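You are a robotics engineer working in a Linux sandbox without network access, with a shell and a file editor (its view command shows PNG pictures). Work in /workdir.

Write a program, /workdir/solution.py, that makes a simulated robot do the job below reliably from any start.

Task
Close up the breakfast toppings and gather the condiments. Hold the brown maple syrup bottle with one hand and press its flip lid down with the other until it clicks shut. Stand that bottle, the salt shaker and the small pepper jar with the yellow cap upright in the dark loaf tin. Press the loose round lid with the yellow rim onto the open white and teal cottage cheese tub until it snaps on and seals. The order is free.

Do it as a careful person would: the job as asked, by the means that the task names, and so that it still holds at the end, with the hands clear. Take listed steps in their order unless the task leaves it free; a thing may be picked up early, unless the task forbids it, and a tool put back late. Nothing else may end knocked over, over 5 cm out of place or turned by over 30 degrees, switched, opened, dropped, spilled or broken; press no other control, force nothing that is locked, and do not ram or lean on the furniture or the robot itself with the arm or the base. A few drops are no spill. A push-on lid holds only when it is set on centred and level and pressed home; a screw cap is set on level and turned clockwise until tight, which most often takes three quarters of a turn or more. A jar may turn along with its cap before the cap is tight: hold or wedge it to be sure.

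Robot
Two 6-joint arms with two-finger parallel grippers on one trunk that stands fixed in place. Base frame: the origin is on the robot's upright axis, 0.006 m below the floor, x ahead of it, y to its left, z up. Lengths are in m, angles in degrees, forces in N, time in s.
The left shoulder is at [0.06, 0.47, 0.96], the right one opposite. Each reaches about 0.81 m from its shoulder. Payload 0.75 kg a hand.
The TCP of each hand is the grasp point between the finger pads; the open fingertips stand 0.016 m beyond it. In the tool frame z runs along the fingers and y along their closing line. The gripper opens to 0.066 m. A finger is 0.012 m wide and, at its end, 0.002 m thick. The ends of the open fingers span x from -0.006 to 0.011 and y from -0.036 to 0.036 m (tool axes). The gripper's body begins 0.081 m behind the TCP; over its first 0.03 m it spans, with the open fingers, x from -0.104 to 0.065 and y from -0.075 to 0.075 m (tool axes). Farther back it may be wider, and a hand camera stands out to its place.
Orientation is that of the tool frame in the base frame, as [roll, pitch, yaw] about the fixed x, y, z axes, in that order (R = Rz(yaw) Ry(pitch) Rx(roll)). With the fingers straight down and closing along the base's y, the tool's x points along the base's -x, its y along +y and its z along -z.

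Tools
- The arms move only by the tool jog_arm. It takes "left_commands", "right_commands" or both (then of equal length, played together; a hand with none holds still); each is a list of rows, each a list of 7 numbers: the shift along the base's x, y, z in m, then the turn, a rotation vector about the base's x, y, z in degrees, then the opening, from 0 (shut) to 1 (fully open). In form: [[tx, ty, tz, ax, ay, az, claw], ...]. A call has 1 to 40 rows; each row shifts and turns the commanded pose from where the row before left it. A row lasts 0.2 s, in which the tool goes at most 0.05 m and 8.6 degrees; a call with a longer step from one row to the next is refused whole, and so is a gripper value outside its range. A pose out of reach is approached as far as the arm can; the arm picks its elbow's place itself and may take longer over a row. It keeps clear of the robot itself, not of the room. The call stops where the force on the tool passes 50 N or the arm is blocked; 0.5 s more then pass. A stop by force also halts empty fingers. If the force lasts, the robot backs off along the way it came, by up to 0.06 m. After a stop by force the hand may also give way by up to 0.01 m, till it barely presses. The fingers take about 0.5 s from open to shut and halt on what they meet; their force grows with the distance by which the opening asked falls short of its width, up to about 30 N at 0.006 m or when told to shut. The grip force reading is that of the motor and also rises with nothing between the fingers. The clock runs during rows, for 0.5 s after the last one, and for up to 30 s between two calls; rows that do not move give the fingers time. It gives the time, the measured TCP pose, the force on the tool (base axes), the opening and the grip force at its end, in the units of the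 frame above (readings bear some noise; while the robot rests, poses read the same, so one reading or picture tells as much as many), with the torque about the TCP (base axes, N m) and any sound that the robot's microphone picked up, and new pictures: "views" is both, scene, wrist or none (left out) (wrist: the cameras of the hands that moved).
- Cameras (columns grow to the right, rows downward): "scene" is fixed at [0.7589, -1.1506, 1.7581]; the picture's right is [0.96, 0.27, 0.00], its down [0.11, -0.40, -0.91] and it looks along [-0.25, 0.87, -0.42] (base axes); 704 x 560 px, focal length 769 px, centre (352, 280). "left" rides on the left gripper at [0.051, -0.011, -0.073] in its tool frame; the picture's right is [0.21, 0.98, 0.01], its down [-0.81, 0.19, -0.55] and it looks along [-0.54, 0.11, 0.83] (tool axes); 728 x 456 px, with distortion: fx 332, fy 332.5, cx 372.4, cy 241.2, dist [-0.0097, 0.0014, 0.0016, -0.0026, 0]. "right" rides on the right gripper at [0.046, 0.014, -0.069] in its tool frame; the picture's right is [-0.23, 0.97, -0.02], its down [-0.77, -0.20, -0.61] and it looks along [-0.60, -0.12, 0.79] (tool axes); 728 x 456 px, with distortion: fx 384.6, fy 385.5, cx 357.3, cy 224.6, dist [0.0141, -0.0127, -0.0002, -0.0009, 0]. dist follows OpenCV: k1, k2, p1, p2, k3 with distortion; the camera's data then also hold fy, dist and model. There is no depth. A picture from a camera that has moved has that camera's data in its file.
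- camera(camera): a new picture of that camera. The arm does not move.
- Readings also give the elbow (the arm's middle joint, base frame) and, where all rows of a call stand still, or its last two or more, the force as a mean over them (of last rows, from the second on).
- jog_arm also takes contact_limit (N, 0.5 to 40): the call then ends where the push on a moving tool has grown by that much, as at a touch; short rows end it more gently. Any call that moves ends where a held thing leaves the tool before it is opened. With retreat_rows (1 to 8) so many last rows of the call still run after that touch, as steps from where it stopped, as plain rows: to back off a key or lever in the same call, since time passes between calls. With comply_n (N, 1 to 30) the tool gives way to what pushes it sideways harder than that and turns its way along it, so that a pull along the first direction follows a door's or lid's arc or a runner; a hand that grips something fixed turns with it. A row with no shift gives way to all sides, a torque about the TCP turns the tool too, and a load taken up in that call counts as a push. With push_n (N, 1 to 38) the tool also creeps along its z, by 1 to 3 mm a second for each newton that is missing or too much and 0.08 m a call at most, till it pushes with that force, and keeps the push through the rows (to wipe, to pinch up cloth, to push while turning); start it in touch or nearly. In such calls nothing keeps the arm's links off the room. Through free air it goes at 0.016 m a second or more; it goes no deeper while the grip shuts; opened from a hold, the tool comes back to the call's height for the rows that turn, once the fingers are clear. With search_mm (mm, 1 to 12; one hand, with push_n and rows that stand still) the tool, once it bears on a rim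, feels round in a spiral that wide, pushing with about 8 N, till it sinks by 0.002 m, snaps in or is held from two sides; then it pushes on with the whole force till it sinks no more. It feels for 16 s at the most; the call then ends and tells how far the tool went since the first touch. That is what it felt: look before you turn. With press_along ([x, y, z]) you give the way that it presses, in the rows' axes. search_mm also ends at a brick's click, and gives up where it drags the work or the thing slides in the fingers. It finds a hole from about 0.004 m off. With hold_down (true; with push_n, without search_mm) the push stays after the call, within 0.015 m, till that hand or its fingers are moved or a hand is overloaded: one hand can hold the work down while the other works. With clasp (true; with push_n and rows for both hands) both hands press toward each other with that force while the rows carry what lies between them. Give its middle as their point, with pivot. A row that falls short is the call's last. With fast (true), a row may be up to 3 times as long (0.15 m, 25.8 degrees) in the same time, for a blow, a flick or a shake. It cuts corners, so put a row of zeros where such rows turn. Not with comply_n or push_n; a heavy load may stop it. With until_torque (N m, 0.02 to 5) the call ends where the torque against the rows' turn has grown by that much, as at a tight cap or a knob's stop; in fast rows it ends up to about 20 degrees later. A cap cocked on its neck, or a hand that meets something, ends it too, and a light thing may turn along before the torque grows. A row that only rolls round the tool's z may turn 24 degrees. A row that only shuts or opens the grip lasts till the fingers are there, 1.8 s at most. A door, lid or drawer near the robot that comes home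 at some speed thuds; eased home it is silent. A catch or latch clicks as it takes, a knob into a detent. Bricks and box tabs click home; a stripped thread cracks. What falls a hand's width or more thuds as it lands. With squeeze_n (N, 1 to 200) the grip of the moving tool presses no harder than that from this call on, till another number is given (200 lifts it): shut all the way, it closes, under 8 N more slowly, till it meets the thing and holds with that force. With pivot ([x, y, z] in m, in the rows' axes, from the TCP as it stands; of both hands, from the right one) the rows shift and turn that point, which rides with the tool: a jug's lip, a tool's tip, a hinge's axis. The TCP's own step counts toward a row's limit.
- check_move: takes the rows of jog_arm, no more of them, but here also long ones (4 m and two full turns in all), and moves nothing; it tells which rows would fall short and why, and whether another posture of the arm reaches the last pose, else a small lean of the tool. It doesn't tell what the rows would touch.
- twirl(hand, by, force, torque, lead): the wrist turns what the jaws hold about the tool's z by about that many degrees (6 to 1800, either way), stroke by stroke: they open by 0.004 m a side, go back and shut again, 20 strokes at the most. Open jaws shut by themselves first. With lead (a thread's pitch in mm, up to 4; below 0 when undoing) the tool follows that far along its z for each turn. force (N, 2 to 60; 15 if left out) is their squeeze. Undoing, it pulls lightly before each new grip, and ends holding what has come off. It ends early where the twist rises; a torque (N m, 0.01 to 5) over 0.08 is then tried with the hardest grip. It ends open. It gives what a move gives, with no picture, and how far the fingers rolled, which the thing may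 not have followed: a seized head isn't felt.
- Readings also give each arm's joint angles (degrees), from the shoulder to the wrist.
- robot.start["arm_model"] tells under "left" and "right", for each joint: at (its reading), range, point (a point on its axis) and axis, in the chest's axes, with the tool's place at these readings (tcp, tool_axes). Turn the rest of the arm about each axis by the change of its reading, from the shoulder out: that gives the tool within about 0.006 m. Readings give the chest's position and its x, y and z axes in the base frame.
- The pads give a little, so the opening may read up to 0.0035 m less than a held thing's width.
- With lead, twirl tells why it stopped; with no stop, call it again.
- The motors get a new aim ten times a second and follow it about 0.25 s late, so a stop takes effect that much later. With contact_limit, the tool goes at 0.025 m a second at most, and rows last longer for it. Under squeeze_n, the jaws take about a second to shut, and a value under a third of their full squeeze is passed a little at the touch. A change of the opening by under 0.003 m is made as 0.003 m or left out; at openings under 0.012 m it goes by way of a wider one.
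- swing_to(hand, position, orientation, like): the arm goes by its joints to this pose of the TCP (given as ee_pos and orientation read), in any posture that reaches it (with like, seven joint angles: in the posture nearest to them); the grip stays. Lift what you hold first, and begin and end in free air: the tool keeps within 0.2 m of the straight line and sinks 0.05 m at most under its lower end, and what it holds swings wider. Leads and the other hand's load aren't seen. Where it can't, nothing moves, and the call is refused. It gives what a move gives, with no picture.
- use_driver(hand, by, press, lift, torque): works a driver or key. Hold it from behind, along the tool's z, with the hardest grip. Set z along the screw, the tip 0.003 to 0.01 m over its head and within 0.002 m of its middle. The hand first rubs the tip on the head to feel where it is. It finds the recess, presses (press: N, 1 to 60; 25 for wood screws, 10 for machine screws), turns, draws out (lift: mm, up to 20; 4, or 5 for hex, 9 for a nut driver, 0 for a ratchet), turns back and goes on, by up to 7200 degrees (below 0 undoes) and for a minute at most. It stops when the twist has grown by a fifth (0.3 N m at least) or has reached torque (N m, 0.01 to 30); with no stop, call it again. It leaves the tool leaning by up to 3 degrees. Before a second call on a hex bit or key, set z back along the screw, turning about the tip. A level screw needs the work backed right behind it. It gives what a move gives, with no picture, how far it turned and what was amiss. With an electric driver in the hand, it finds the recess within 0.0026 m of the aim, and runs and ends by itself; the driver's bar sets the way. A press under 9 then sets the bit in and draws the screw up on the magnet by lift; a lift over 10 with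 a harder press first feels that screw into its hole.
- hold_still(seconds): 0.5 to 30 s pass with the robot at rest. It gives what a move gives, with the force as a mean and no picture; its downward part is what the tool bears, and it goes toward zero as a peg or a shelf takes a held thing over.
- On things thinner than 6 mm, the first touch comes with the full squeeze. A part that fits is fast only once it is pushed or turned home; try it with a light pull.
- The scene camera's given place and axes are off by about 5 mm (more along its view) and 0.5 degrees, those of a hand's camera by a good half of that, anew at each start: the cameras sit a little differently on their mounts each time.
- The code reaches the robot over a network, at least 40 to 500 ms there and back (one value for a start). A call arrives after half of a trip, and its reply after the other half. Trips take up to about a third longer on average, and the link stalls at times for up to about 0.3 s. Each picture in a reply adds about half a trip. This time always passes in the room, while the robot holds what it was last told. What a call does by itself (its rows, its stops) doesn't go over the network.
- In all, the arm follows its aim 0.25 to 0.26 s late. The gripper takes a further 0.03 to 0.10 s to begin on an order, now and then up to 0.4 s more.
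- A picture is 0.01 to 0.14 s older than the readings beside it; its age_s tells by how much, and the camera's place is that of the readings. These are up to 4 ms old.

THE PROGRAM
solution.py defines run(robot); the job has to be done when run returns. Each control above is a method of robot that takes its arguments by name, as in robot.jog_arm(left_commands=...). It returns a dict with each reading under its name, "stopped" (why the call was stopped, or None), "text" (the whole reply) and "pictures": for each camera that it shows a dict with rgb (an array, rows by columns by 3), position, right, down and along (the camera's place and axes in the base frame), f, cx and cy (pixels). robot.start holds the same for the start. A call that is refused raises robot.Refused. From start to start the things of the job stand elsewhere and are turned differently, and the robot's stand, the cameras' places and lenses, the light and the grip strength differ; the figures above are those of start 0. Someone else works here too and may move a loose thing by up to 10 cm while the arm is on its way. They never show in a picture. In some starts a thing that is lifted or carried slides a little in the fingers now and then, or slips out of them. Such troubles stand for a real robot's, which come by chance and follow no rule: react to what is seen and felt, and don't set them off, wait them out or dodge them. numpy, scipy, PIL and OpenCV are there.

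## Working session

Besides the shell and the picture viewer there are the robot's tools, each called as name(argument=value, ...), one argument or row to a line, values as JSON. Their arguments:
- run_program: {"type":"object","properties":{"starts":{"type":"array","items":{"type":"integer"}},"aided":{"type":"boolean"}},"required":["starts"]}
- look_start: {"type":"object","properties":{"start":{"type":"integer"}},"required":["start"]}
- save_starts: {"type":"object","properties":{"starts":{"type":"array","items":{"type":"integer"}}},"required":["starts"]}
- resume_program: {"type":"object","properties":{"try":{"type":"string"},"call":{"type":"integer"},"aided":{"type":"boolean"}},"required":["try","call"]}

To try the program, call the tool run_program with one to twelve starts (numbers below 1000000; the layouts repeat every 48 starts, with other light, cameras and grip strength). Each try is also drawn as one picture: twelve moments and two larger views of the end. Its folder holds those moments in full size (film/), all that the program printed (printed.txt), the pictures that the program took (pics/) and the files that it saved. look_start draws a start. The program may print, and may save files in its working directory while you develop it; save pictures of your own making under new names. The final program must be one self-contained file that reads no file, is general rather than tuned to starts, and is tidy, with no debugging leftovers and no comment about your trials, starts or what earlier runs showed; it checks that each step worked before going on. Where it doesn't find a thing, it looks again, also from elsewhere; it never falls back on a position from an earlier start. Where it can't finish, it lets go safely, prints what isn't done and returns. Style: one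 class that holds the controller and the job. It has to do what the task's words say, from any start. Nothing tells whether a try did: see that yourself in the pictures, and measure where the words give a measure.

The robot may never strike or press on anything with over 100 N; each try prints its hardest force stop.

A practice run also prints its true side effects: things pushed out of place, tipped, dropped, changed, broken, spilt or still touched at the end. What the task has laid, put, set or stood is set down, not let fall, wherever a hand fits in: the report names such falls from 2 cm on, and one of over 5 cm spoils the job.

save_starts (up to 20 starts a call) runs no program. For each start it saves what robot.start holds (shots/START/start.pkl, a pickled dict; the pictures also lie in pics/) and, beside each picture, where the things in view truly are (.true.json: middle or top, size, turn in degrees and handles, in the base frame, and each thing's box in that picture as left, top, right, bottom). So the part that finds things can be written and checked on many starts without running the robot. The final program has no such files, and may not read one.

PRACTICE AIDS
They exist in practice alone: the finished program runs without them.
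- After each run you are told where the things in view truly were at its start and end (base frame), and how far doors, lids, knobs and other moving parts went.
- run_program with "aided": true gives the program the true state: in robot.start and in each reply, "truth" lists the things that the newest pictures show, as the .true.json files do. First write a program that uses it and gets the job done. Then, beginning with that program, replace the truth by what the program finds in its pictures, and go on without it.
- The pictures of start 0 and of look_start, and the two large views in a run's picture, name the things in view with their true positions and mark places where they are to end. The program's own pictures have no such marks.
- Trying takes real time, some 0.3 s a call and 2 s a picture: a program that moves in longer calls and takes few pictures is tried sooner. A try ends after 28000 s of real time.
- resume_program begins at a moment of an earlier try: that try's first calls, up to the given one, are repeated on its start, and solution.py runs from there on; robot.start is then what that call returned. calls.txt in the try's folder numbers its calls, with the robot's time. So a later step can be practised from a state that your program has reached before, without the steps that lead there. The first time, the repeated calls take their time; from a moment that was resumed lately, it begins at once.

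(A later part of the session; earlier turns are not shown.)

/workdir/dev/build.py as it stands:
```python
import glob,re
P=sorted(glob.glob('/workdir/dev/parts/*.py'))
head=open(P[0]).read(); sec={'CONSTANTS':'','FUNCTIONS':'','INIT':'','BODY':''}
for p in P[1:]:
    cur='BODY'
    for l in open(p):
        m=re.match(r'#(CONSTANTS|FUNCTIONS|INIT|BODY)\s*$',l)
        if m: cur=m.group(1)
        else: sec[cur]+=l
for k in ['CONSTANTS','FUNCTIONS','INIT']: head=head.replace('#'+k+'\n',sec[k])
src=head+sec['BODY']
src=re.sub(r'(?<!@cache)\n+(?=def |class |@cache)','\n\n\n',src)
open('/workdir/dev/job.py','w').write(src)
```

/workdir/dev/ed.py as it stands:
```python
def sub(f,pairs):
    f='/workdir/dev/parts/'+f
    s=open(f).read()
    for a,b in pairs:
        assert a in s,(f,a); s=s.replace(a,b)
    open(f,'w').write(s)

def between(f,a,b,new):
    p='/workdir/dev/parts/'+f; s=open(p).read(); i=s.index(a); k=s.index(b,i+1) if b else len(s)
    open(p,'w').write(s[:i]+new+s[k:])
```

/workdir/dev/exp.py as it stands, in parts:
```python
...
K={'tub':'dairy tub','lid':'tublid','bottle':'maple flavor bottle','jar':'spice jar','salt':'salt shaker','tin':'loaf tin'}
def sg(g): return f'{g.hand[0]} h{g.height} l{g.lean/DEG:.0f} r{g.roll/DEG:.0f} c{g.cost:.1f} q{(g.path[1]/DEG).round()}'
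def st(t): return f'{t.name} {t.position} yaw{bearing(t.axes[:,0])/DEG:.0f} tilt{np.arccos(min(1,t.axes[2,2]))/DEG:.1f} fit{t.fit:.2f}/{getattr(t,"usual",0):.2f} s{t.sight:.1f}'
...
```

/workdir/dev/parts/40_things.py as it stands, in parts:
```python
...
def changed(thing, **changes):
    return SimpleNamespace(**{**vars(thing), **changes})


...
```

```bash
cd /workdir/dev && cat parts/80_lid.py parts/90_job.py
```

```text
#CONSTANTS

# The lid is too wide for the fingers. It is slid over the counter's edge by OVERHANG and pinched there,
# with the lower finger BITE deep under it.
OVERHANG, BITE = 0.024, 0.018
#FUNCTIONS

def sliding_steps(lid, goal, lean, roll):
    """Steps that set the open fingertips down behind the lid and shove it to a goal."""
    back = unit(lid.position - goal)
    axes = tool_axes(bearing(back), lean, roll)
    behind = np.sqrt((lid.size[0] * SIZES["lid"][0])**2 - (OPENING / 2)**2) + 0.005 + 0.0015 * np.cos(roll) + 0.005 * np.tan(abs(lean))
    start, end = lid.position + (behind + 0.012) * back, goal + behind * back
    return [(tip - FINGERTIP * axes[:, 2], axes, OPENING)
            for tip in (start + 0.07 * UP, start + 0.02 * UP, *np.linspace(start, end, 4) + 0.002 * UP)]


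def lower_tip_step(tip, axes, opening):
    """The tool's position, axes and opening that put the lower fingertip at a point."""
    return tip - FINGERTIP * axes[:, 2] + opening / 2 * np.sign(axes[2, 1]) * axes[:, 1], axes, opening


def tilt_step(lid, far_edge, yaw, lean, roll, tilt, slack, bite=BITE):
    """The step that has the lid's near edge between the fingers while it is tilted about its far edge."""
    radius, _, height = lid.size[0] * np.array(SIZES["lid"])
    axes, slant = tool_axes(yaw, lean * DEG, roll), (90 - lean - tilt) * DEG
    edge = far_edge + 2 * radius * (np.sin(tilt * DEG) * UP - np.cos(tilt * DEG) * heading(yaw))
    return lower_tip_step(edge + bite * axes[:, 2], axes, min((height + bite * np.sin(slant)) / np.cos(slant) + slack, OPENING))


def pinch_steps(lid, yaw, lean, roll):
    """Steps that reach under the lid's overhanging edge, tilt it up and pinch it."""
    far_edge = lid.position + lid.size[0] * SIZES["lid"][0] * heading(yaw)
    position, axes, opening = tilt_step(lid, far_edge - 0.005 * heading(yaw), yaw, lean, roll, 0, 0.012)
    steps = [(position - back * axes[:, 2], axes, opening) for back in (0.06, 0.03, 0)]
    return steps + [tilt_step(lid, far_edge, yaw, min(lean + tilt / 2, 45), roll, tilt, -0.002)
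                    for tilt in (0, 10, 20, 30, 40, 45)]


def laying_steps(lid, tub, yaw, roll, bite=BITE, aside=0.0):
    """Steps that hook the lid over the tub's far rim, lower it and draw the finger out from under it."""
    radius, ahead = lid.size[0] * SIZES["lid"][0], heading(yaw)
    top = tub_top(tub) - aside * tool_axes(yaw, 0, roll)[:, 0]
    far_edge = top + (radius + 0.004) * ahead - 0.005 * UP
    steps = [tilt_step(lid, far_edge + shift, yaw, 70, roll, tilt, slack, bite) for shift, tilt, slack in (
        (0.04 * UP, 30, 0), (0, 30, 0), (-0.003 * ahead, 24, 0.002), (-0.003 * ahead, 16, 0.004), (-0.002 * ahead, 10, 0.008))]
    return steps + [lower_tip_step(top + (inset - radius) * ahead + rise * UP, tool_axes(yaw, lean * DEG, roll), 0.09 - lean / 1000)
                    for lean, inset, rise in ((64, 0.012, 0.005), (60, 0.003, 0.004), (52, -0.002, 0.003),
                                              (42, -0.006, 0.002), (38, -0.02, 0.002))]

#BODY

    # ---------------------------------------------------------------- the tub's lid

    def steps_cost(self, hand, steps, touch, scale=0.008):
        path = self.trace(hand, (step[:2] for step in steps))
        if path is None:
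            return np.inf
        return strain(path).max() + self.crowding(hand, path, [step[2] for step in steps], touch=touch, scale=scale).max()

    def take_steps(self, hand, steps, tolerance=None):
        for position, axes, self.opening[hand] in steps:
            self.line(hand, position, axes, 0.008, tolerance)

    def cheapest(self, options, touch):
        """The best of some options, each made of a cost of its own, a hand and its steps."""
        best = (np.inf, None, None)
        for cost, hand, steps in sorted(options, key=first):
            if cost < best[0]:
                best = min(best, (cost + self.steps_cost(hand, steps, touch), hand, steps), key=first)
        return best

    def plan_touch(self, tips):
        """How the tips of shut fingers are best led from above through some points on the lid."""
        options = []
        for hand, lean, turn, roll in product(HANDS, range(0, 61, 10), (-30, 0, 30), (-90, 0, 90)):
            axes = tool_axes(bearing(tips[0] - SHOULDER[hand][0]) + turn * DEG, lean * DEG, roll * DEG)
            options.append(((lean / 35)**2 + abs(turn) / 200 + abs(roll) / 600, hand,
                            [(tip - FINGERTIP * axes[:, 2], axes, 0.0) for tip in (tips[0] + 0.05 * UP, *tips)]))
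        return self.cheapest(options, ["lid", "tub"])

    def hover(self, name, hand, steps):
        """Go to the first of some steps on a thing, and give the others as they fit it from there."""
        require(hand, f"the {name} is out of reach")
        thing = self.things[name]
        self.park(OTHER[hand])
        self.opening[hand] = 0 if self.load[hand] else OPENING
        self.go(hand, self.trace(hand, [steps[0][:2]])[0])
        shift = self.confirm(name, hand).position - thing.position
        return [(position + shift, axes, opening) for position, axes, opening in steps[1:]]

    def plan_slide(self, lid, goal):
        return self.cheapest([((lean / 45)**2, hand, sliding_steps(lid, goal, lean * DEG, roll))
                              for hand, lean, roll in product(HANDS, range(-40, 41, 10), (0, np.pi))], ["counter", "lid"])

    def plan_laying(self, lid, hand, roll, *hold):
        options = []
        for yaw in np.arange(-120, 121, 10) * DEG:
            steps = laying_steps(lid, self.things["tub"], yaw, roll, *hold)
            options.append((self.steps_cost(hand, steps, ["tub"]), steps))
        return min(options, key=first)

    def plan_pinch(self):
        """Where at the edge, by which hand and how the lid is best pinched."""
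        lid, tub = self.things.pop("lid"), self.things["tub"]
        overhang = self.edge + lid.size[0] * SIZES["lid"][0] - lid.position @ self.inward
        spots = [(0, lid)] if OVERHANG - 0.005 < overhang < OVERHANG + 0.012 else []
        for aside in np.arange(-0.21, 0.22, 0.03):
            slide = (overhang - OVERHANG) * self.inward + aside * np.cross(UP, self.inward)
            way = [changed(lid, position=lid.position + part * slide) for part in np.linspace(0.15, 1, 8)]
            cost = max(squeeze(min(distance_to(other, skin(stop)).min() for other in self.things.values()))
                       + 3 * (on_map(self.clutter_gaps[0.04], skin(stop)) < 0).any() for stop in way)
            if cost < 6:
                spots.append((2 + 6 * abs(aside) + cost + self.plan_slide(lid, way[-1].position)[0], way[-1]))
        best = (np.inf, None, None, None)
        for hand, roll in product(HANDS, (-90 * DEG, 90 * DEG)):
            laying = self.plan_laying(lid, hand, roll)[0]
            for (cost, spot), turn, lean in product(spots, (0, -15, 15), (45, 38, 31, 25)):
                cost += laying + abs(turn) / 30 + ((45 - lean) / 12)**2
                if cost < best[0]:
                    stance = (bearing(self.inward) + turn * DEG, lean, roll)
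                    cost += self.steps_cost(hand, pinch_steps(spot, *stance), ["counter"])
                    best = min(best, (cost, hand, spot, stance), key=first)
        self.things["lid"] = lid
        return best

    def slide_lid(self, goal):
        """Shove the lid over the counter with both fingertips."""
        lid = self.things["lid"]
        _, hand, steps = self.plan_slide(lid, goal)
        steps = self.hover("lid", hand, steps)
        self.take_steps(hand, steps[:1], 0.003)
        self.take_steps(hand, steps[1:2])
        self.push(hand, 1, rest=6)
        back = unit(lid.position - goal)
        self.push(hand, 1, steps[-1][0] + 0.004 * back)
        self.push(hand, 1, steps[-1][0] + 0.002 * back)
        self.line(hand, self.pose(hand)[0] + 0.05 * UP + 0.012 * back)
        self.things["lid"] = changed(lid, position=goal)
        self.locate("lid", hand)

    def lay_lid(self):
        """Slide the lid to the edge, or pinch it there and lay it on the tub."""
        cost, hand, spot, stance = self.plan_pinch()
        require(cost < 20, "there is no room to pinch the lid")
        if spot is not self.things["lid"]:
            self.slide_lid(spot.position)
            return
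        steps = self.hover("lid", hand, pinch_steps(spot, *stance))
        self.take_steps(hand, steps[:2], 0.0015)
        self.take_steps(hand, steps[2:])
        require(self.set_fingers(hand, 0) > 0.002, "the fingers missed the lid")
        lid = self.things.pop("lid")
        radius, upper = lid.size[0] * SIZES["lid"][0], np.sign(self.pose(hand)[1][2, 1])
        self.load[hand] = changed(lid, axes=rotation([-upper * 80 * DEG, 0, 0]), position=np.array([0, -0.012 * upper, radius - 0.006]))
        self.put_back = partial(self.lower_lid, hand, stance[2])
        self.line(hand, self.pose(hand)[0] + 0.05 * UP)
        self.lower_lid(hand, stance[2])

    def lower_lid(self, hand, roll):
        """Carry the pinched lid to the tub and let it down on the rim."""
        self.hover("tub", hand, self.plan_laying(self.load[hand], hand, roll)[1])
        self.check_load(hand)
        lid, tub = self.load[hand], self.things["tub"]
        aside, _, ahead = middle(lid)
        steps = self.plan_laying(lid, hand, roll, lid.size[0] * SIZES["lid"][0] + FINGERTIP - ahead, aside)[1]
        self.go(hand, self.trace(hand, [steps[0][:2]])[0])
        self.take_steps(hand, [(*steps[1][:2], 0.0)], 0.001)
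        self.load[hand], self.heard = None, ""
        self.things["lid"] = changed(lid, position=tub_top(tub) - 0.004 * UP, axes=np.eye(3))
        self.take_steps(hand, steps[2:], 0.0015)

    def inspect_lid(self):
        """Measure how the lid lies on the tub."""
        lid = self.things["lid"]
        views = self.look_at(lid.position, 0.2, 3)
        lid = self.search_near(lid, views, 0.03)
        lid = self.refine(lid, [view for view in views if view.camera in HANDS], [0.003] * 3, (0.08, 0.08, 0), np.geomspace(0.004, 0.0007, 16))
        require(lid.fit > 0.7 * lid.usual, "the lid is not on the tub")
        self.things["lid"] = lid
        return lid

    def seal_tub(self):
        """Nudge the lid until it has dropped over the rim, press it home, and see that it is level."""
        lid, tub = self.inspect_lid(), self.things["tub"]
        if tilt(lid) > 2.5 * DEG:
            low_side = heading(bearing(lid.axes[:, 2]))
            edge = lid.position + lid.size[0] * SIZES["lid"][0] * (low_side - tilt(lid) * UP) - 0.002 * UP
            way = max((lid.position - tub.position) @ low_side, 0.003) + 0.002
            _, hand, steps = self.plan_touch([edge + 0.015 * low_side, edge + (0.003 - way) * low_side])
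            steps = self.hover("lid", hand, steps)
            self.take_steps(hand, steps + steps[:1], 0.0015)
        elif "snap" in self.heard:
            self.placed.add("lid")
        else:
            _, hand, steps = self.plan_touch([lid.position + 0.018 * UP, lid.position + 0.007 * UP])
            steps = self.hover("lid", hand, steps)
            self.take_steps(hand, steps[:1], 0.0015)
            self.take_steps(hand, steps[1:])
            require(self.press(hand), "the lid did not snap on")
#CONSTANTS

TASKS = {"salt": "stand the salt shaker in the tin", "jar": "stand the pepper jar in the tin",
         "bottle": "shut the syrup bottle and stand it in the tin", "lid": "seal the tub with its lid"}
#INIT
        self.placed = set()
#BODY

    # ---------------------------------------------------------------- the job

    def take_stock(self):
        """Calibrate the arms and find the counter and all things, looking again where that is needed."""
        self.views = [self.make_view(*item) for item in self.robot.start["pictures"].items()]
        self.raise_hands()
        self.survey(0)
        if abs(bearing(self.inward)) > 15 * DEG:
            self.survey(bearing(self.inward))
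        self.find_things()
        if min(thing.fit for thing in self.things.values()) < 0.25:
            self.survey(0.5 * bearing(self.inward) + 20 * DEG)
            self.find_things()
        self.map_obstacles()
        for hand in HANDS:
            if sum(a.camera == b.camera == hand for a, b, _, _ in self.ties) < 6:
                foot = np.r_[SHOULDER[hand][0][:2], self.counter]
                self.views += self.look_at(foot + (self.edge + 0.1 - foot @ self.inward) * self.inward, 0.3, 7, hand)
                self.calibrate_anew()
                self.things = {name: self.fit_resting(changed(thing, position=np.r_[thing.position[:2], self.counter]), self.views)
                               for name, thing in self.things.items()}

    def attempt(self, step, *arguments):
        """Take a step, and tell whether it went through."""
        try:
            step(*arguments)
        except (RuntimeError, self.robot.Refused) as trouble:
            print("Trouble:", trouble)
            return False
        return True

    def let_go(self, hand):
        """Get a hand empty and clear after a step has gone wrong."""
        self.forget_aim(hand)
        if self.load[hand] and self.put_back and self.set_fingers(hand, 0) > 0.002:
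            self.attempt(self.put_back)
        if self.load[hand]:
            thing = carried(self.load[hand], self.pose(hand))
            drop = (skin(thing)[:, 2].min() - self.support(thing.name, middle(thing))) * UP
            if self.set_fingers(hand, 0) > 0.002:
                path = self.straight_path(hand, self.posture(hand), self.pose(hand)[0] - drop, step=0.005)
                self.follow({hand: path or []}, contact_limit=30)
            self.things[thing.name] = changed(thing, axes=rotation(righting(thing.axes)) @ thing.axes,
                                              position=np.r_[middle(thing)[:2], self.support(thing.name, middle(thing))])
            self.load[hand] = None
        if self.opening[hand] == 0 and self.reading[hand + "_width"] > 0.002:
            self.release(hand, 0.05)
        elif self.crowding(hand, [self.posture(hand)], self.opening[hand])[0] > 1:
            position, axes = self.pose(hand)
            self.line(hand, position - 0.05 * axes[:, 2], step=0.01)

    def next_step(self, name):
        """What brings a thing nearer to where the job wants it; None when it is there."""
        thing = self.things[name]
        if self.doubts:
            return partial(self.locate, max(self.doubts))
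        if name == "lid":
            return None if name in self.placed else self.seal_tub if thing.position[2] > self.counter + 0.07 else self.lay_lid
        if tilt(thing) > 0.2:
            return partial(self.stand_up, name)
        if thing.flap:
            return self.shut_bottle
        return None if name in self.placed and self.in_tin(thing) else partial(self.carry, name, self.slots(name))

    def work_on(self, name):
        troubles = 0
        for _ in range(16):
            step = self.next_step(name)
            if step is None or troubles == 4:
                return
            if not self.attempt(step):
                troubles += 1
                self.doubts.add(name)
                for hand in sorted(HANDS, key=lambda hand: self.reading[hand + "_width"]):
                    self.attempt(self.let_go, hand)

    def review(self):
        """Look into the tin once more, and doubt what does not stand there as it was put."""
        views = self.look_at(middle(self.things["tin"]), 0.28, 3)
        self.notice(views)
        for name in GRIPS:
            if name in self.placed and self.fit_resting(self.things[name], views).fit < 0.5 * self.things[name].usual:
                self.doubts.add(name)

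    def do(self):
        undone = list(TASKS)
        if self.attempt(self.take_stock):
            for _ in range(3):
                for name in undone:
                    self.work_on(name)
                self.attempt(self.review)
                undone = [name for name in TASKS if self.next_step(name)]
                if not undone:
                    break
            for hand in HANDS:
                self.attempt(self.park, hand)
        print("Not done: " + "; ".join(TASKS[name] for name in undone) if undone else "All done.")
```

```bash
cd /workdir/dev && sed -i 's/c{g.cost:.1f}/c{getattr(g,"cost",0):.1f}/' exp.py && python build.py && cp full.py ../solution.py && cat ../solution.py && ls runs 2>/dev/null; ls ../runs | tail -5
```

```text
import sys
sys.path.insert(0,'/workdir/dev')
from exp import go_on as run
029_start33
030_start6
031_start6
032_start6
033_start33
```

resume_program(
  try="022_start33",
  call=33,
  aided=true,
)

```text
start 33: the program crashed; ended at 169 s after 28 calls; force stops 0; side effects: salt is still touched; picture: runs/034_start33/film.png
truly, at the start (base frame, m): maple flavor bottle middle [0.335, 0.624, 0.995], turned -179.0 degrees; maple flavor bottle flip lid middle [0.336, 0.586, 1.095], turned to 139.8 degrees (shut 0.0, open 150.0); spice jar middle [0.464, 0.426, 0.96], turned 91.0 degrees; salt shaker middle [0.388, 0.842, 0.951], turned -125.0 degrees; dairy tub middle [0.649, 0.363, 0.965], turned -177.0 degrees; lid middle [0.464, 0.426, 1.008], turned 91.0 degrees; lid middle [0.344, 0.292, 0.913], turned -37.0 degrees; pastry blender middle [0.45, -0.271, 0.922], turned -88.0 degrees; kitchen scale tare button middle [0.612, -0.319, 0.928], slid to -0.0 (shut 0.0, open 0.002); flour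 ramekin middle [0.354, -0.111, 0.932], turned -76.0 degrees
truly, at the end (base frame, m): maple flavor bottle middle [0.335, 0.624, 0.995], turned -179.0 degrees; maple flavor bottle flip lid middle [0.336, 0.586, 1.095], turned to 139.8 degrees (shut 0.0, open 150.0); loaf tin top [0.53, 0.644, 0.912], turned 93.0 degrees; spice jar middle [0.464, 0.426, 0.96], turned 91.0 degrees; salt shaker middle [0.361, 0.808, 0.963], turned -170.0 degrees; dairy tub middle [0.649, 0.363, 0.965], turned -177.0 degrees; loaf tin middle [0.53, 0.644, 0.945], turned 93.0 degrees; rolling pin middle [0.355, 1.156, 0.935], turned -67.0 degrees; island middle drawer middle [0.492, 0.555, 0.76], slid to 0.0 (shut 0.0, open 0.423); biscuit ring middle [0.677, 1.024, 0.95], turned -3.0 degrees; pastry blender middle [0.45, -0.271, 0.922], turned -88.0 degrees; lid middle [0.464, 0.426, 1.008], turned 91.0 degrees; island left drawer middle [0.474, 1.174, 0.76], slid to -0.0 (shut 0.0, open 0.423)
truly, parts that move: maple flavor bottle flip lid turns from 0 (shut) to 150 (open) degrees: 139.8 at the start, 139.8 to 139.8 on the way, 139.8 at the end; kitchen scale tare button slides from 0 (shut) to 2 (open) mm: -0 at the start, -0 to -0 on the way, -0 at the end; island middle drawer slides from 0 (shut) to 423 (open) mm: 0 at the start, 0 to 0 on the way, 0 at the end; island left drawer slides from 0 (shut) to 423 (open) mm: -0 at the start, -0 to -0 on the way, -0 at the end
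Traceback (most recent call last):
  File "/workdir/dev/exp.py", line 47, in go_on
    try: j.do()
         ~~~~^^
  File "/workdir/dev/job.py", line 1683, in do
    self.work_on(name)
    ~~~~~~~~~~~~^^^^^^
  File "/workdir/dev/job.py", line 1664, in work_on
    if not self.attempt(step):
           ~~~~~~~~~~~~^^^^^^
  File "/workdir/dev/exp.py", line 36, in attempt
    return super().attempt(w)
           ~~~~~~~~~~~~~~~^^^
  File "/workdir/dev/job.py", line 1619, in attempt
    step(*arguments)
    ~~~~^^^^^^^^^^^^
  File "/workdir/dev/exp.py", line 34, in w
    try: step(*a)
         ~~~~^^^^
  File "/workdir/dev/job.py", line 1356, in stand_up
    self.set_down(changed(grip, thing=stages[-1]))
                  ~~~~~~~^^^^^^^^^^^^^^^^^^^^^^^^
TypeError: changed() got multiple values for argument 'thing'
```

```bash
cd /workdir/dev && python -c "
from ed import *
sub('40_things.py',[('def changed(thing, **changes):\n    return SimpleNamespace(**{**vars(thing), **changes})','def changed(record, **changes):\n    return SimpleNamespace(**{**vars(record), **changes})')])" && python build.py && cut -c1-210 ../runs/034_start33/dev.txt
```

```text
STATE at call 33 cpu 0
STEP <lambda> []
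STATE at call 33 cpu 0
STEP locate ['salt']
  #34 97.3 locate/look_at/go l10 [0.3019, 0.7907, 1.0838] F[-8.9, -10.8, -8.8] w0.0659 0.1  
  #35 98.2 locate/look_at/take_pictures l1 [0.3019, 0.7907, 1.0838] F[-10.0, -10.8, -8.3] w0.0659 0.0  
  #36 103.0 locate/look_at/go l20 [0.3704, 0.7342, 1.0833] F[11.3, 9.6, 4.7] w0.0659 0.0  
  #37 103.8 locate/look_at/take_pictures l1 [0.3704, 0.7342, 1.0833] F[11.0, 9.4, 4.5] w0.0659 0.1  
  #38 106.4 locate/look_at/go l8 [0.3399, 0.7126, 1.141] F[1.4, -0.9, -9.6] w0.0659 0.1  
  #39 107.2 locate/look_at/take_pictures l1 [0.3399, 0.7126, 1.141] F[1.3, -1.0, -9.2] w0.0659 0.0  
  #40 112.7 locate/look_at/go l23 [0.2298, 0.8822, 1.1067] F[-0.3, 2.0, 6.0] w0.0659 0.0  
  #41 113.5 locate/look_at/take_pictures l1 [0.2298, 0.8822, 1.1067] F[0.1, 2.2, 5.4] w0.0659 0.0  
  #42 117.4 locate/look_at/go l16 [0.4151, 0.7874, 1.1489] F[-15.4, -10.4, -12.6] w0.0659 0.0  
  #43 118.2 locate/look_at/take_pictures l1 [0.4151, 0.7874, 1.1489] F[-16.0, -10.7, -13.1] w0.0659 0.0  
LOCATED salt [0.3425 0.8187 0.9283] yaw105 tilt91.6 fit0.40/0.38 s7.0 shift [-12.5  18.7  20.9]
STATE at call 43 cpu 15
STEP stand_up ['salt']
RIGHTING 2.4 l h0.068 l30 r180 c0.0 q[ 33.  29.  60.  27. 104.  67.] [0.362  0.8078 0.9074]
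  #44 142.1 pick_up/grasp/go l40 [0.2237, 0.767, 0.9486] F[-0.4, 2.0, 5.9] w0.0659 0.0  
  #45 142.9 pick_up/grasp/go l1 [0.2238, 0.7672, 0.947] F[1.1, 1.7, 7.0] w0.0659 0.0  
  #46 143.7 confirm/confirm/take_pictures l1 [0.2238, 0.7672, 0.947] F[0.6, 1.2, 6.9] w0.0659 0.1  
CONFIRM salt [0.3502 0.8201 0.9283] yaw105 tilt91.6 fit0.40/0.38 s7.0 shift [7.7 1.4 0. ]
  #47 145.8 pick_up/grasp/line l4 [0.2435, 0.7882, 0.9478] F[-1.9, -11.5, 1.3] w0.0562 0.0  
  #48 147.0 grasp/line/settle l3 [0.2458, 0.786, 0.9498] F[0.3, -4.2, 2.0] w0.0562 0.1  
  #49 149.1 pick_up/grasp/line l7 [0.2849, 0.7922, 0.9272] F[-4.9, -11.2, 4.0] w0.0562 0.2  
  #50 150.4 grasp/line/settle l3 [0.2851, 0.7969, 0.9275] F[-3.0, -9.1, 2.9] w0.0562 0.0  
  #51 151.6 grasp/line/settle l3 [0.2855, 0.7952, 0.9283] F[-1.7, -11.9, 1.1] w0.0562 0.1  
  #52 153.0 pick_up/grasp/set_fingers l3 [0.2858, 0.7948, 0.9284] F[-0.2, -11.9, 4.4] w0.0371 33.1  
  #53 154.8 attempt/stand_up/line l5 [0.2784, 0.799, 0.9422] F[-2.7, 0.7, -10.0] w0.0371 33.2  
      TRUE salt shaker [0.294, 0.808, 0.938] by [-8.  2. 11.] tilt 84 yaw -84.0 
  #54 156.7 attempt/stand_up/line l5 [0.2863, 0.8069, 0.9565] F[-5.3, -13.2, -3.5] w0.0371 33.1  
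      TRUE salt shaker [0.302, 0.813, 0.949] by [ 8.  5. 11.] tilt 74 yaw -98.0 
  #55 158.4 attempt/stand_up/line l5 [0.2949, 0.8101, 0.9645] F[-6.5, -14.3, -3.9] w0.0371 33.0  
      TRUE salt shaker [0.309, 0.814, 0.953] by [7. 1. 4.] tilt 63 yaw -111.0 
  #56 160.0 attempt/stand_up/line l5 [0.3055, 0.817, 0.9717] F[-7.3, -12.8, -4.1] w0.0371 33.1  
      TRUE salt shaker [0.317, 0.819, 0.958] by [8. 5. 5.] tilt 53 yaw -123.0 
  #57 161.8 attempt/stand_up/line l6 [0.3183, 0.8186, 0.979] F[-10.2, -15.3, -6.0] w0.0371 32.4  
      TRUE salt shaker [0.327, 0.819, 0.963] by [10.  0.  5.] tilt 43 yaw -134.0 
  #58 163.6 attempt/stand_up/line l6 [0.3302, 0.8221, 0.9838] F[-11.9, -14.3, -6.6] w0.0371 32.9  
      TRUE salt shaker [0.335, 0.822, 0.966] by [8. 3. 3.] tilt 33 yaw -144.0 
  #59 165.5 attempt/stand_up/line l6 [0.3449, 0.8178, 0.9857] F[-13.7, -13.5, -6.8] w0.0371 32.7  
      TRUE salt shaker [0.347, 0.818, 0.966] by [12. -4.  0.] tilt 22 yaw -153.0 
  #60 167.3 attempt/stand_up/line l6 [0.3575, 0.813, 0.9854] F[-16.5, -12.3, -7.2] w0.0371 32.9  
      TRUE salt shaker [0.356, 0.814, 0.965] by [ 9. -4. -1.] tilt 13 yaw -161.0 
  #61 169.1 attempt/stand_up/line l6 [0.3665, 0.8058, 0.9834] F[2.2, 3.0, 4.9] w0.0371 33.0  
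      TRUE salt shaker [0.362, 0.808, 0.963] by [ 6. -6. -2.] tilt 2 yaw -170.0 
TROUBLE TypeError("changed() got multiple values for argument 'thing'")
STATE at call 61 cpu 17
```

resume_program(
  try="022_start33",
  call=33,
  aided=true,
)

```text
start 33: the program ran to its end; ended at 828 s after 319 calls; force stops 0; side effects: none; picture: runs/035_start33/film.png
truly, at the start (base frame, m): maple flavor bottle middle [0.335, 0.624, 0.995], turned -179.0 degrees; maple flavor bottle flip lid middle [0.336, 0.586, 1.095], turned to 139.8 degrees (shut 0.0, open 150.0); spice jar middle [0.464, 0.426, 0.96], turned 91.0 degrees; salt shaker middle [0.388, 0.842, 0.951], turned -125.0 degrees; dairy tub middle [0.649, 0.363, 0.965], turned -177.0 degrees; lid middle [0.464, 0.426, 1.008], turned 91.0 degrees; lid middle [0.344, 0.292, 0.913], turned -37.0 degrees; pastry blender middle [0.45, -0.271, 0.922], turned -88.0 degrees; kitchen scale tare button middle [0.612, -0.319, 0.928], slid to -0.0 (shut 0.0, open 0.002); flour ramekin middle [0.354, -0.111, 0.932], turned -76.0 degrees
truly, at the end (base frame, m): maple flavor bottle middle [0.531, 0.574, 1.0], turned -164.0 degrees; maple flavor bottle flip lid middle [0.531, 0.574, 1.092], turned to -0.0 degrees (shut 0.0, open 150.0); loaf tin top [0.53, 0.644, 0.912], turned 93.0 degrees; spice jar middle [0.535, 0.632, 0.965], turned 101.0 degrees; salt shaker middle [0.532, 0.702, 0.955], turned -154.0 degrees; dairy tub middle [0.651, 0.369, 0.965], turned -175.0 degrees; lid middle [0.535, 0.632, 1.012], turned 101.0 degrees; pastry blender middle [0.45, -0.271, 0.922], turned -88.0 degrees; loaf tin middle [0.53, 0.644, 0.945], turned 93.0 degrees
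truly, parts that move: maple flavor bottle flip lid turns from 0 (shut) to 150 (open) degrees: 139.8 at the start, -0 to 150 on the way, -0 at the end; kitchen scale tare button slides from 0 (shut) to 2 (open) mm: -0 at the start, -0 to -0 on the way, -0 at the end; island middle drawer slides from 0 (shut) to 423 (open) mm: 0 at the start, 0 to 0 on the way, 0 at the end; island left drawer slides from 0 (shut) to 423 (open) mm: -0 at the start, -0 to -0 on the way, -0 at the end; island right drawer slides from 0 (shut) to 423 (open) mm: 0 at the start, 0 to 0 on the way, 0 at the end
Trouble: something was moved
All done.
```

```bash
cd /workdir/dev && grep -v '^  #\|TRUE\|STATE' ../runs/035_start33/dev.txt | cut -c1-230; grep -n 'heard' ../runs/035_start33/dev.txt | cut -c1-250;  grep 'TRUE tublid\|TRUE dairy' ../runs/035_start33/dev.txt | tail -12
```

```text
STEP <lambda> []
STEP locate ['salt']
LOCATED salt [0.3426 0.8185 0.9285] yaw105 tilt91.9 fit0.41/0.38 s7.0 shift [-12.4  18.5  21. ]
STEP stand_up ['salt']
RIGHTING 2.4 l h0.068 l30 r180 c0.0 q[ 33.  29.  60.  27. 104.  67.] [0.3622 0.8076 0.9074]
CONFIRM salt [0.343  0.8175 0.9285] yaw105 tilt91.9 fit0.41/0.38 s7.0 shift [ 0.4 -1.   0. ]
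LOAD salt SLID [-9.   3.8 -1.2] [-1.  -7.6 -3.2] fit 0.46 vs true [ 2.7 -0.6 -3.7] 7 1
LOCATED salt [0.3576 0.8085 0.9074] yaw56 tilt0.0 fit0.37/0.38 s3.0 shift [-4.6  0.9  0. ]
STEP carry ['salt']
PLAN salt 0.7 l h0.068 l30 r0 c0.0 q[ 61.  10.  98. -31.  62.  77.] -> l h0.068 l30 r0 c0.3 q[ 30.  14.  91. -12.  46.  23.] [0.5272 0.7024 0.9123]
CONFIRM salt [0.3574 0.8084 0.9074] yaw56 tilt0.0 fit0.37/0.38 s3.0 shift [-0.2 -0.1  0. ]
LOAD salt SLID [ 3.9 -0.1  6.3] [0.2 1.  0.4] fit 0.56 vs true [-1.2 -0.5 -0.5] 2 2
LOCATED salt [0.531  0.7018 0.9123] yaw93 tilt0.0 fit0.42/0.38 s2.7 shift [ 3.8 -0.5  0. ]
STEP carry ['jar']
PLAN jar 3.2 l h0.072 l15 r0 c0.1 q[-12.   4. 100.  13.  67. -57.] -> l h0.072 l15 r0 c0.4 q[ 15.  20.  78.  10.  71. -40.] [0.5304 0.632  0.9123]
CONFIRM jar [0.4633 0.4263 0.9074] yaw0 tilt0.0 fit0.61/0.61 s10.9 shift [-0.4  0.3  0. ]
LOAD jar same vs true [-0.7  0.2  1.4] 1 1
LOCATED jar [0.5345 0.632  0.9123] yaw93 tilt0.0 fit0.67/0.61 s2.7 shift [4.1 0.  0. ]
STEP shut_bottle []
PLAN bottle 2.0 l h0.169 l30 r0 c0.0 q[ 46. -20. 111. -28.  76.  68.] -> l h0.169 l30 r0 c0.0 q[-66.  14.  72.  14.  67. -29.] [0.3126 0.009  0.9074]
CONFIRM bottle [0.335  0.6242 0.9074] yaw-178 tilt0.0 fit0.54/0.54 s8.3 shift [0.6 0.3 0. ]
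LOAD bottle SLID [-3.6 -4.6  1.1] [-0.1 -1.4 -3.6] fit 0.48 vs true [ 1.2 -0.2  0.2] 0 1
LOCATED bottle [0.3065 0.0106 0.9074] yaw-178 tilt0.0 fit0.60/0.54 s3.0 shift [-6.1  1.6 -0. ]
STEP shut_bottle []
CONFIRM bottle [0.3061 0.011  0.9074] yaw-178 tilt0.0 fit0.60/0.54 s3.0 shift [-0.4  0.4  0. ]
NOTICED salt [0.4604 0.7744 0.9073] yaw93 tilt0.0 fit0.27/0.38 s1.0
TROUBLE RuntimeError('something was moved')
STEP let_go ['right']
STEP let_go ['left']
STEP locate ['salt']
LOCATED salt [0.5297 0.7024 0.9124] yaw0 tilt0.0 fit0.34/0.38 s5.4 shift [ 69.3 -71.9   5.1]
STEP locate ['bottle']
LOCATED bottle [0.3059 0.0104 0.9074] yaw-178 tilt0.0 fit0.59/0.54 s2.8 shift [-0.3 -0.6  0. ]
STEP shut_bottle []
CONFIRM bottle [0.3056 0.0101 0.9074] yaw-178 tilt0.0 fit0.59/0.54 s2.8 shift [-0.2 -0.3  0. ]
CONFIRM bottle [0.3068 0.0106 0.9074] yaw-178 tilt0.0 fit0.59/0.54 s2.8 shift [1.2 0.6 0. ]
STEP carry ['bottle']
PLAN bottle 1.6 l h0.169 l45 r0 c0.1 q[-70.   7.  89.  30.  48. -45.] -> l h0.169 l45 r0 c0.1 q[ 26.   5.  90. -41.  61.  66.] [0.5331 0.5733 0.9123]
CONFIRM bottle [0.3078 0.0098 0.9074] yaw-178 tilt0.0 fit0.59/0.54 s2.8 shift [ 0.9 -0.8  0. ]
LOAD bottle same vs true [ 1.6 -0.5 -0.3] 2 2
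LOCATED bottle [0.5303 0.5735 0.9123] yaw-160 tilt0.0 fit0.57/0.54 s2.8 shift [-2.8  0.2  0. ]
STEP lay_lid []
PINCHPLAN 2.5 left [0.2779 0.2598 0.9074] [ 1.65 45.   90.  ]
CONFIRM lid [0.3433 0.2917 0.9074] yaw0 tilt0.0 fit0.79/0.79 s11.0 shift [-0.   0.1  0. ]
LOCATED lid [0.2762 0.2606 0.9074] yaw0 tilt0.0 fit0.76/0.79 s3.0 shift [-1.7  0.9  0. ]
STEP lay_lid []
PINCHPLAN 0.3 left [0.2762 0.2606 0.9074] [ 1.65 45.   90.  ]
CONFIRM lid [0.2769 0.2606 0.9074] yaw0 tilt0.0 fit0.76/0.79 s3.0 shift [ 0.7 -0.   0. ]
CONFIRM tub [0.6486 0.363  0.9074] yaw0 tilt0.0 fit0.50/0.50 s11.0 shift [-0.2 -0.1  0. ]
LOAD lid SLID [-1.8 -2.9  1.2] [3.5 1.5 0.5] fit 0.52 vs true [ 1.3 -0.6 -0.3] 34 34
STEP seal_tub []
INSPECT lid [0.6497 0.364  1.0213] yaw-0 tilt6.6 fit0.82/0.79 s3.0 tub [0.6486 0.363  0.9074] yaw0 tilt0.0 fit0.50/0.50 s11.0 rel [  1.1   1.  113.8]
CONFIRM lid [0.6502 0.3636 1.0213] yaw-0 tilt6.6 fit0.82/0.79 s3.0 shift [ 0.6 -0.4  0. ]
STEP seal_tub []
INSPECT lid [0.6327 0.3414 1.0208] yaw0 tilt5.5 fit0.82/0.79 s2.9 tub [0.6486 0.363  0.9074] yaw0 tilt0.0 fit0.50/0.50 s11.0 rel [-15.9 -21.6 113.3]
CONFIRM lid [0.6332 0.342  1.0208] yaw0 tilt5.5 fit0.82/0.79 s2.9 shift [0.5 0.6 0. ]
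STEP seal_tub []
INSPECT lid [0.6506 0.3684 1.0181] yaw0 tilt0.6 fit0.80/0.79 s2.8 tub [0.6486 0.363  0.9074] yaw0 tilt0.0 fit0.50/0.50 s11.0 rel [  2.    5.4 110.7]
CONFIRM lid [0.6512 0.3685 1.0181] yaw0 tilt0.6 fit0.80/0.79 s2.8 shift [0.5 0.1 0. ]
STEP seal_tub []
INSPECT lid [0.6508 0.3687 1.017 ] yaw0 tilt0.2 fit0.79/0.79 s3.0 tub [0.6486 0.363  0.9074] yaw0 tilt0.0 fit0.50/0.50 s11.0 rel [  2.2   5.7 109.6]
STEP review []
STEP park ['left']
STEP park ['right']
251:  #189 463.7 shut_bottle/press/push r18 [0.3068, 0.0119, 1.1132] F[11.9, 12.9, 34.9] w0.0 25.8  ['heard: click']
472:  #336 777.7 seal_tub/press/push l18 [0.6427, 0.3682, 1.0447] F[8.8, -0.8, 32.3] w0.0 25.6  ['heard: snap']
      TRUE dairy tub [0.643, 0.359, 0.967] by [-5. -4.  2.] tilt 2 yaw -173.0 
      TRUE tublid [0.642, 0.357, 1.025] by [-6. -5.  2.] tilt 2 yaw -1.0 
      TRUE dairy tub [0.64, 0.35, 0.965] by [-3. -9. -2.] tilt 0 yaw -174.0 
      TRUE tublid [0.64, 0.349, 1.024] by [-2. -8. -1.] tilt 2 yaw -2.0 
      TRUE dairy tub [0.635, 0.344, 0.965] by [-5. -6.  0.] tilt 0 yaw -171.0 
      TRUE tublid [0.633, 0.341, 1.026] by [-7. -9.  3.] tilt 6 yaw 7.0 
      TRUE dairy tub [0.648, 0.361, 0.965] by [13. 17.  0.] tilt 0 yaw -172.0 
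      TRUE tublid [0.648, 0.361, 1.026] by [15. 20.  0.] tilt 5 yaw 7.0 
      TRUE dairy tub [0.651, 0.368, 0.965] by [3. 7. 0.] tilt 0 yaw -175.0 
      TRUE tublid [0.651, 0.368, 1.023] by [ 3.  7. -3.] tilt 0 yaw 5.0 
      TRUE tublid [0.652, 0.37, 1.024] by [1. 2. 1.] tilt 1 yaw 3.0 
      TRUE tublid [0.651, 0.368, 1.023] by [-1. -2. -1.] tilt 0 yaw 2.0 
```

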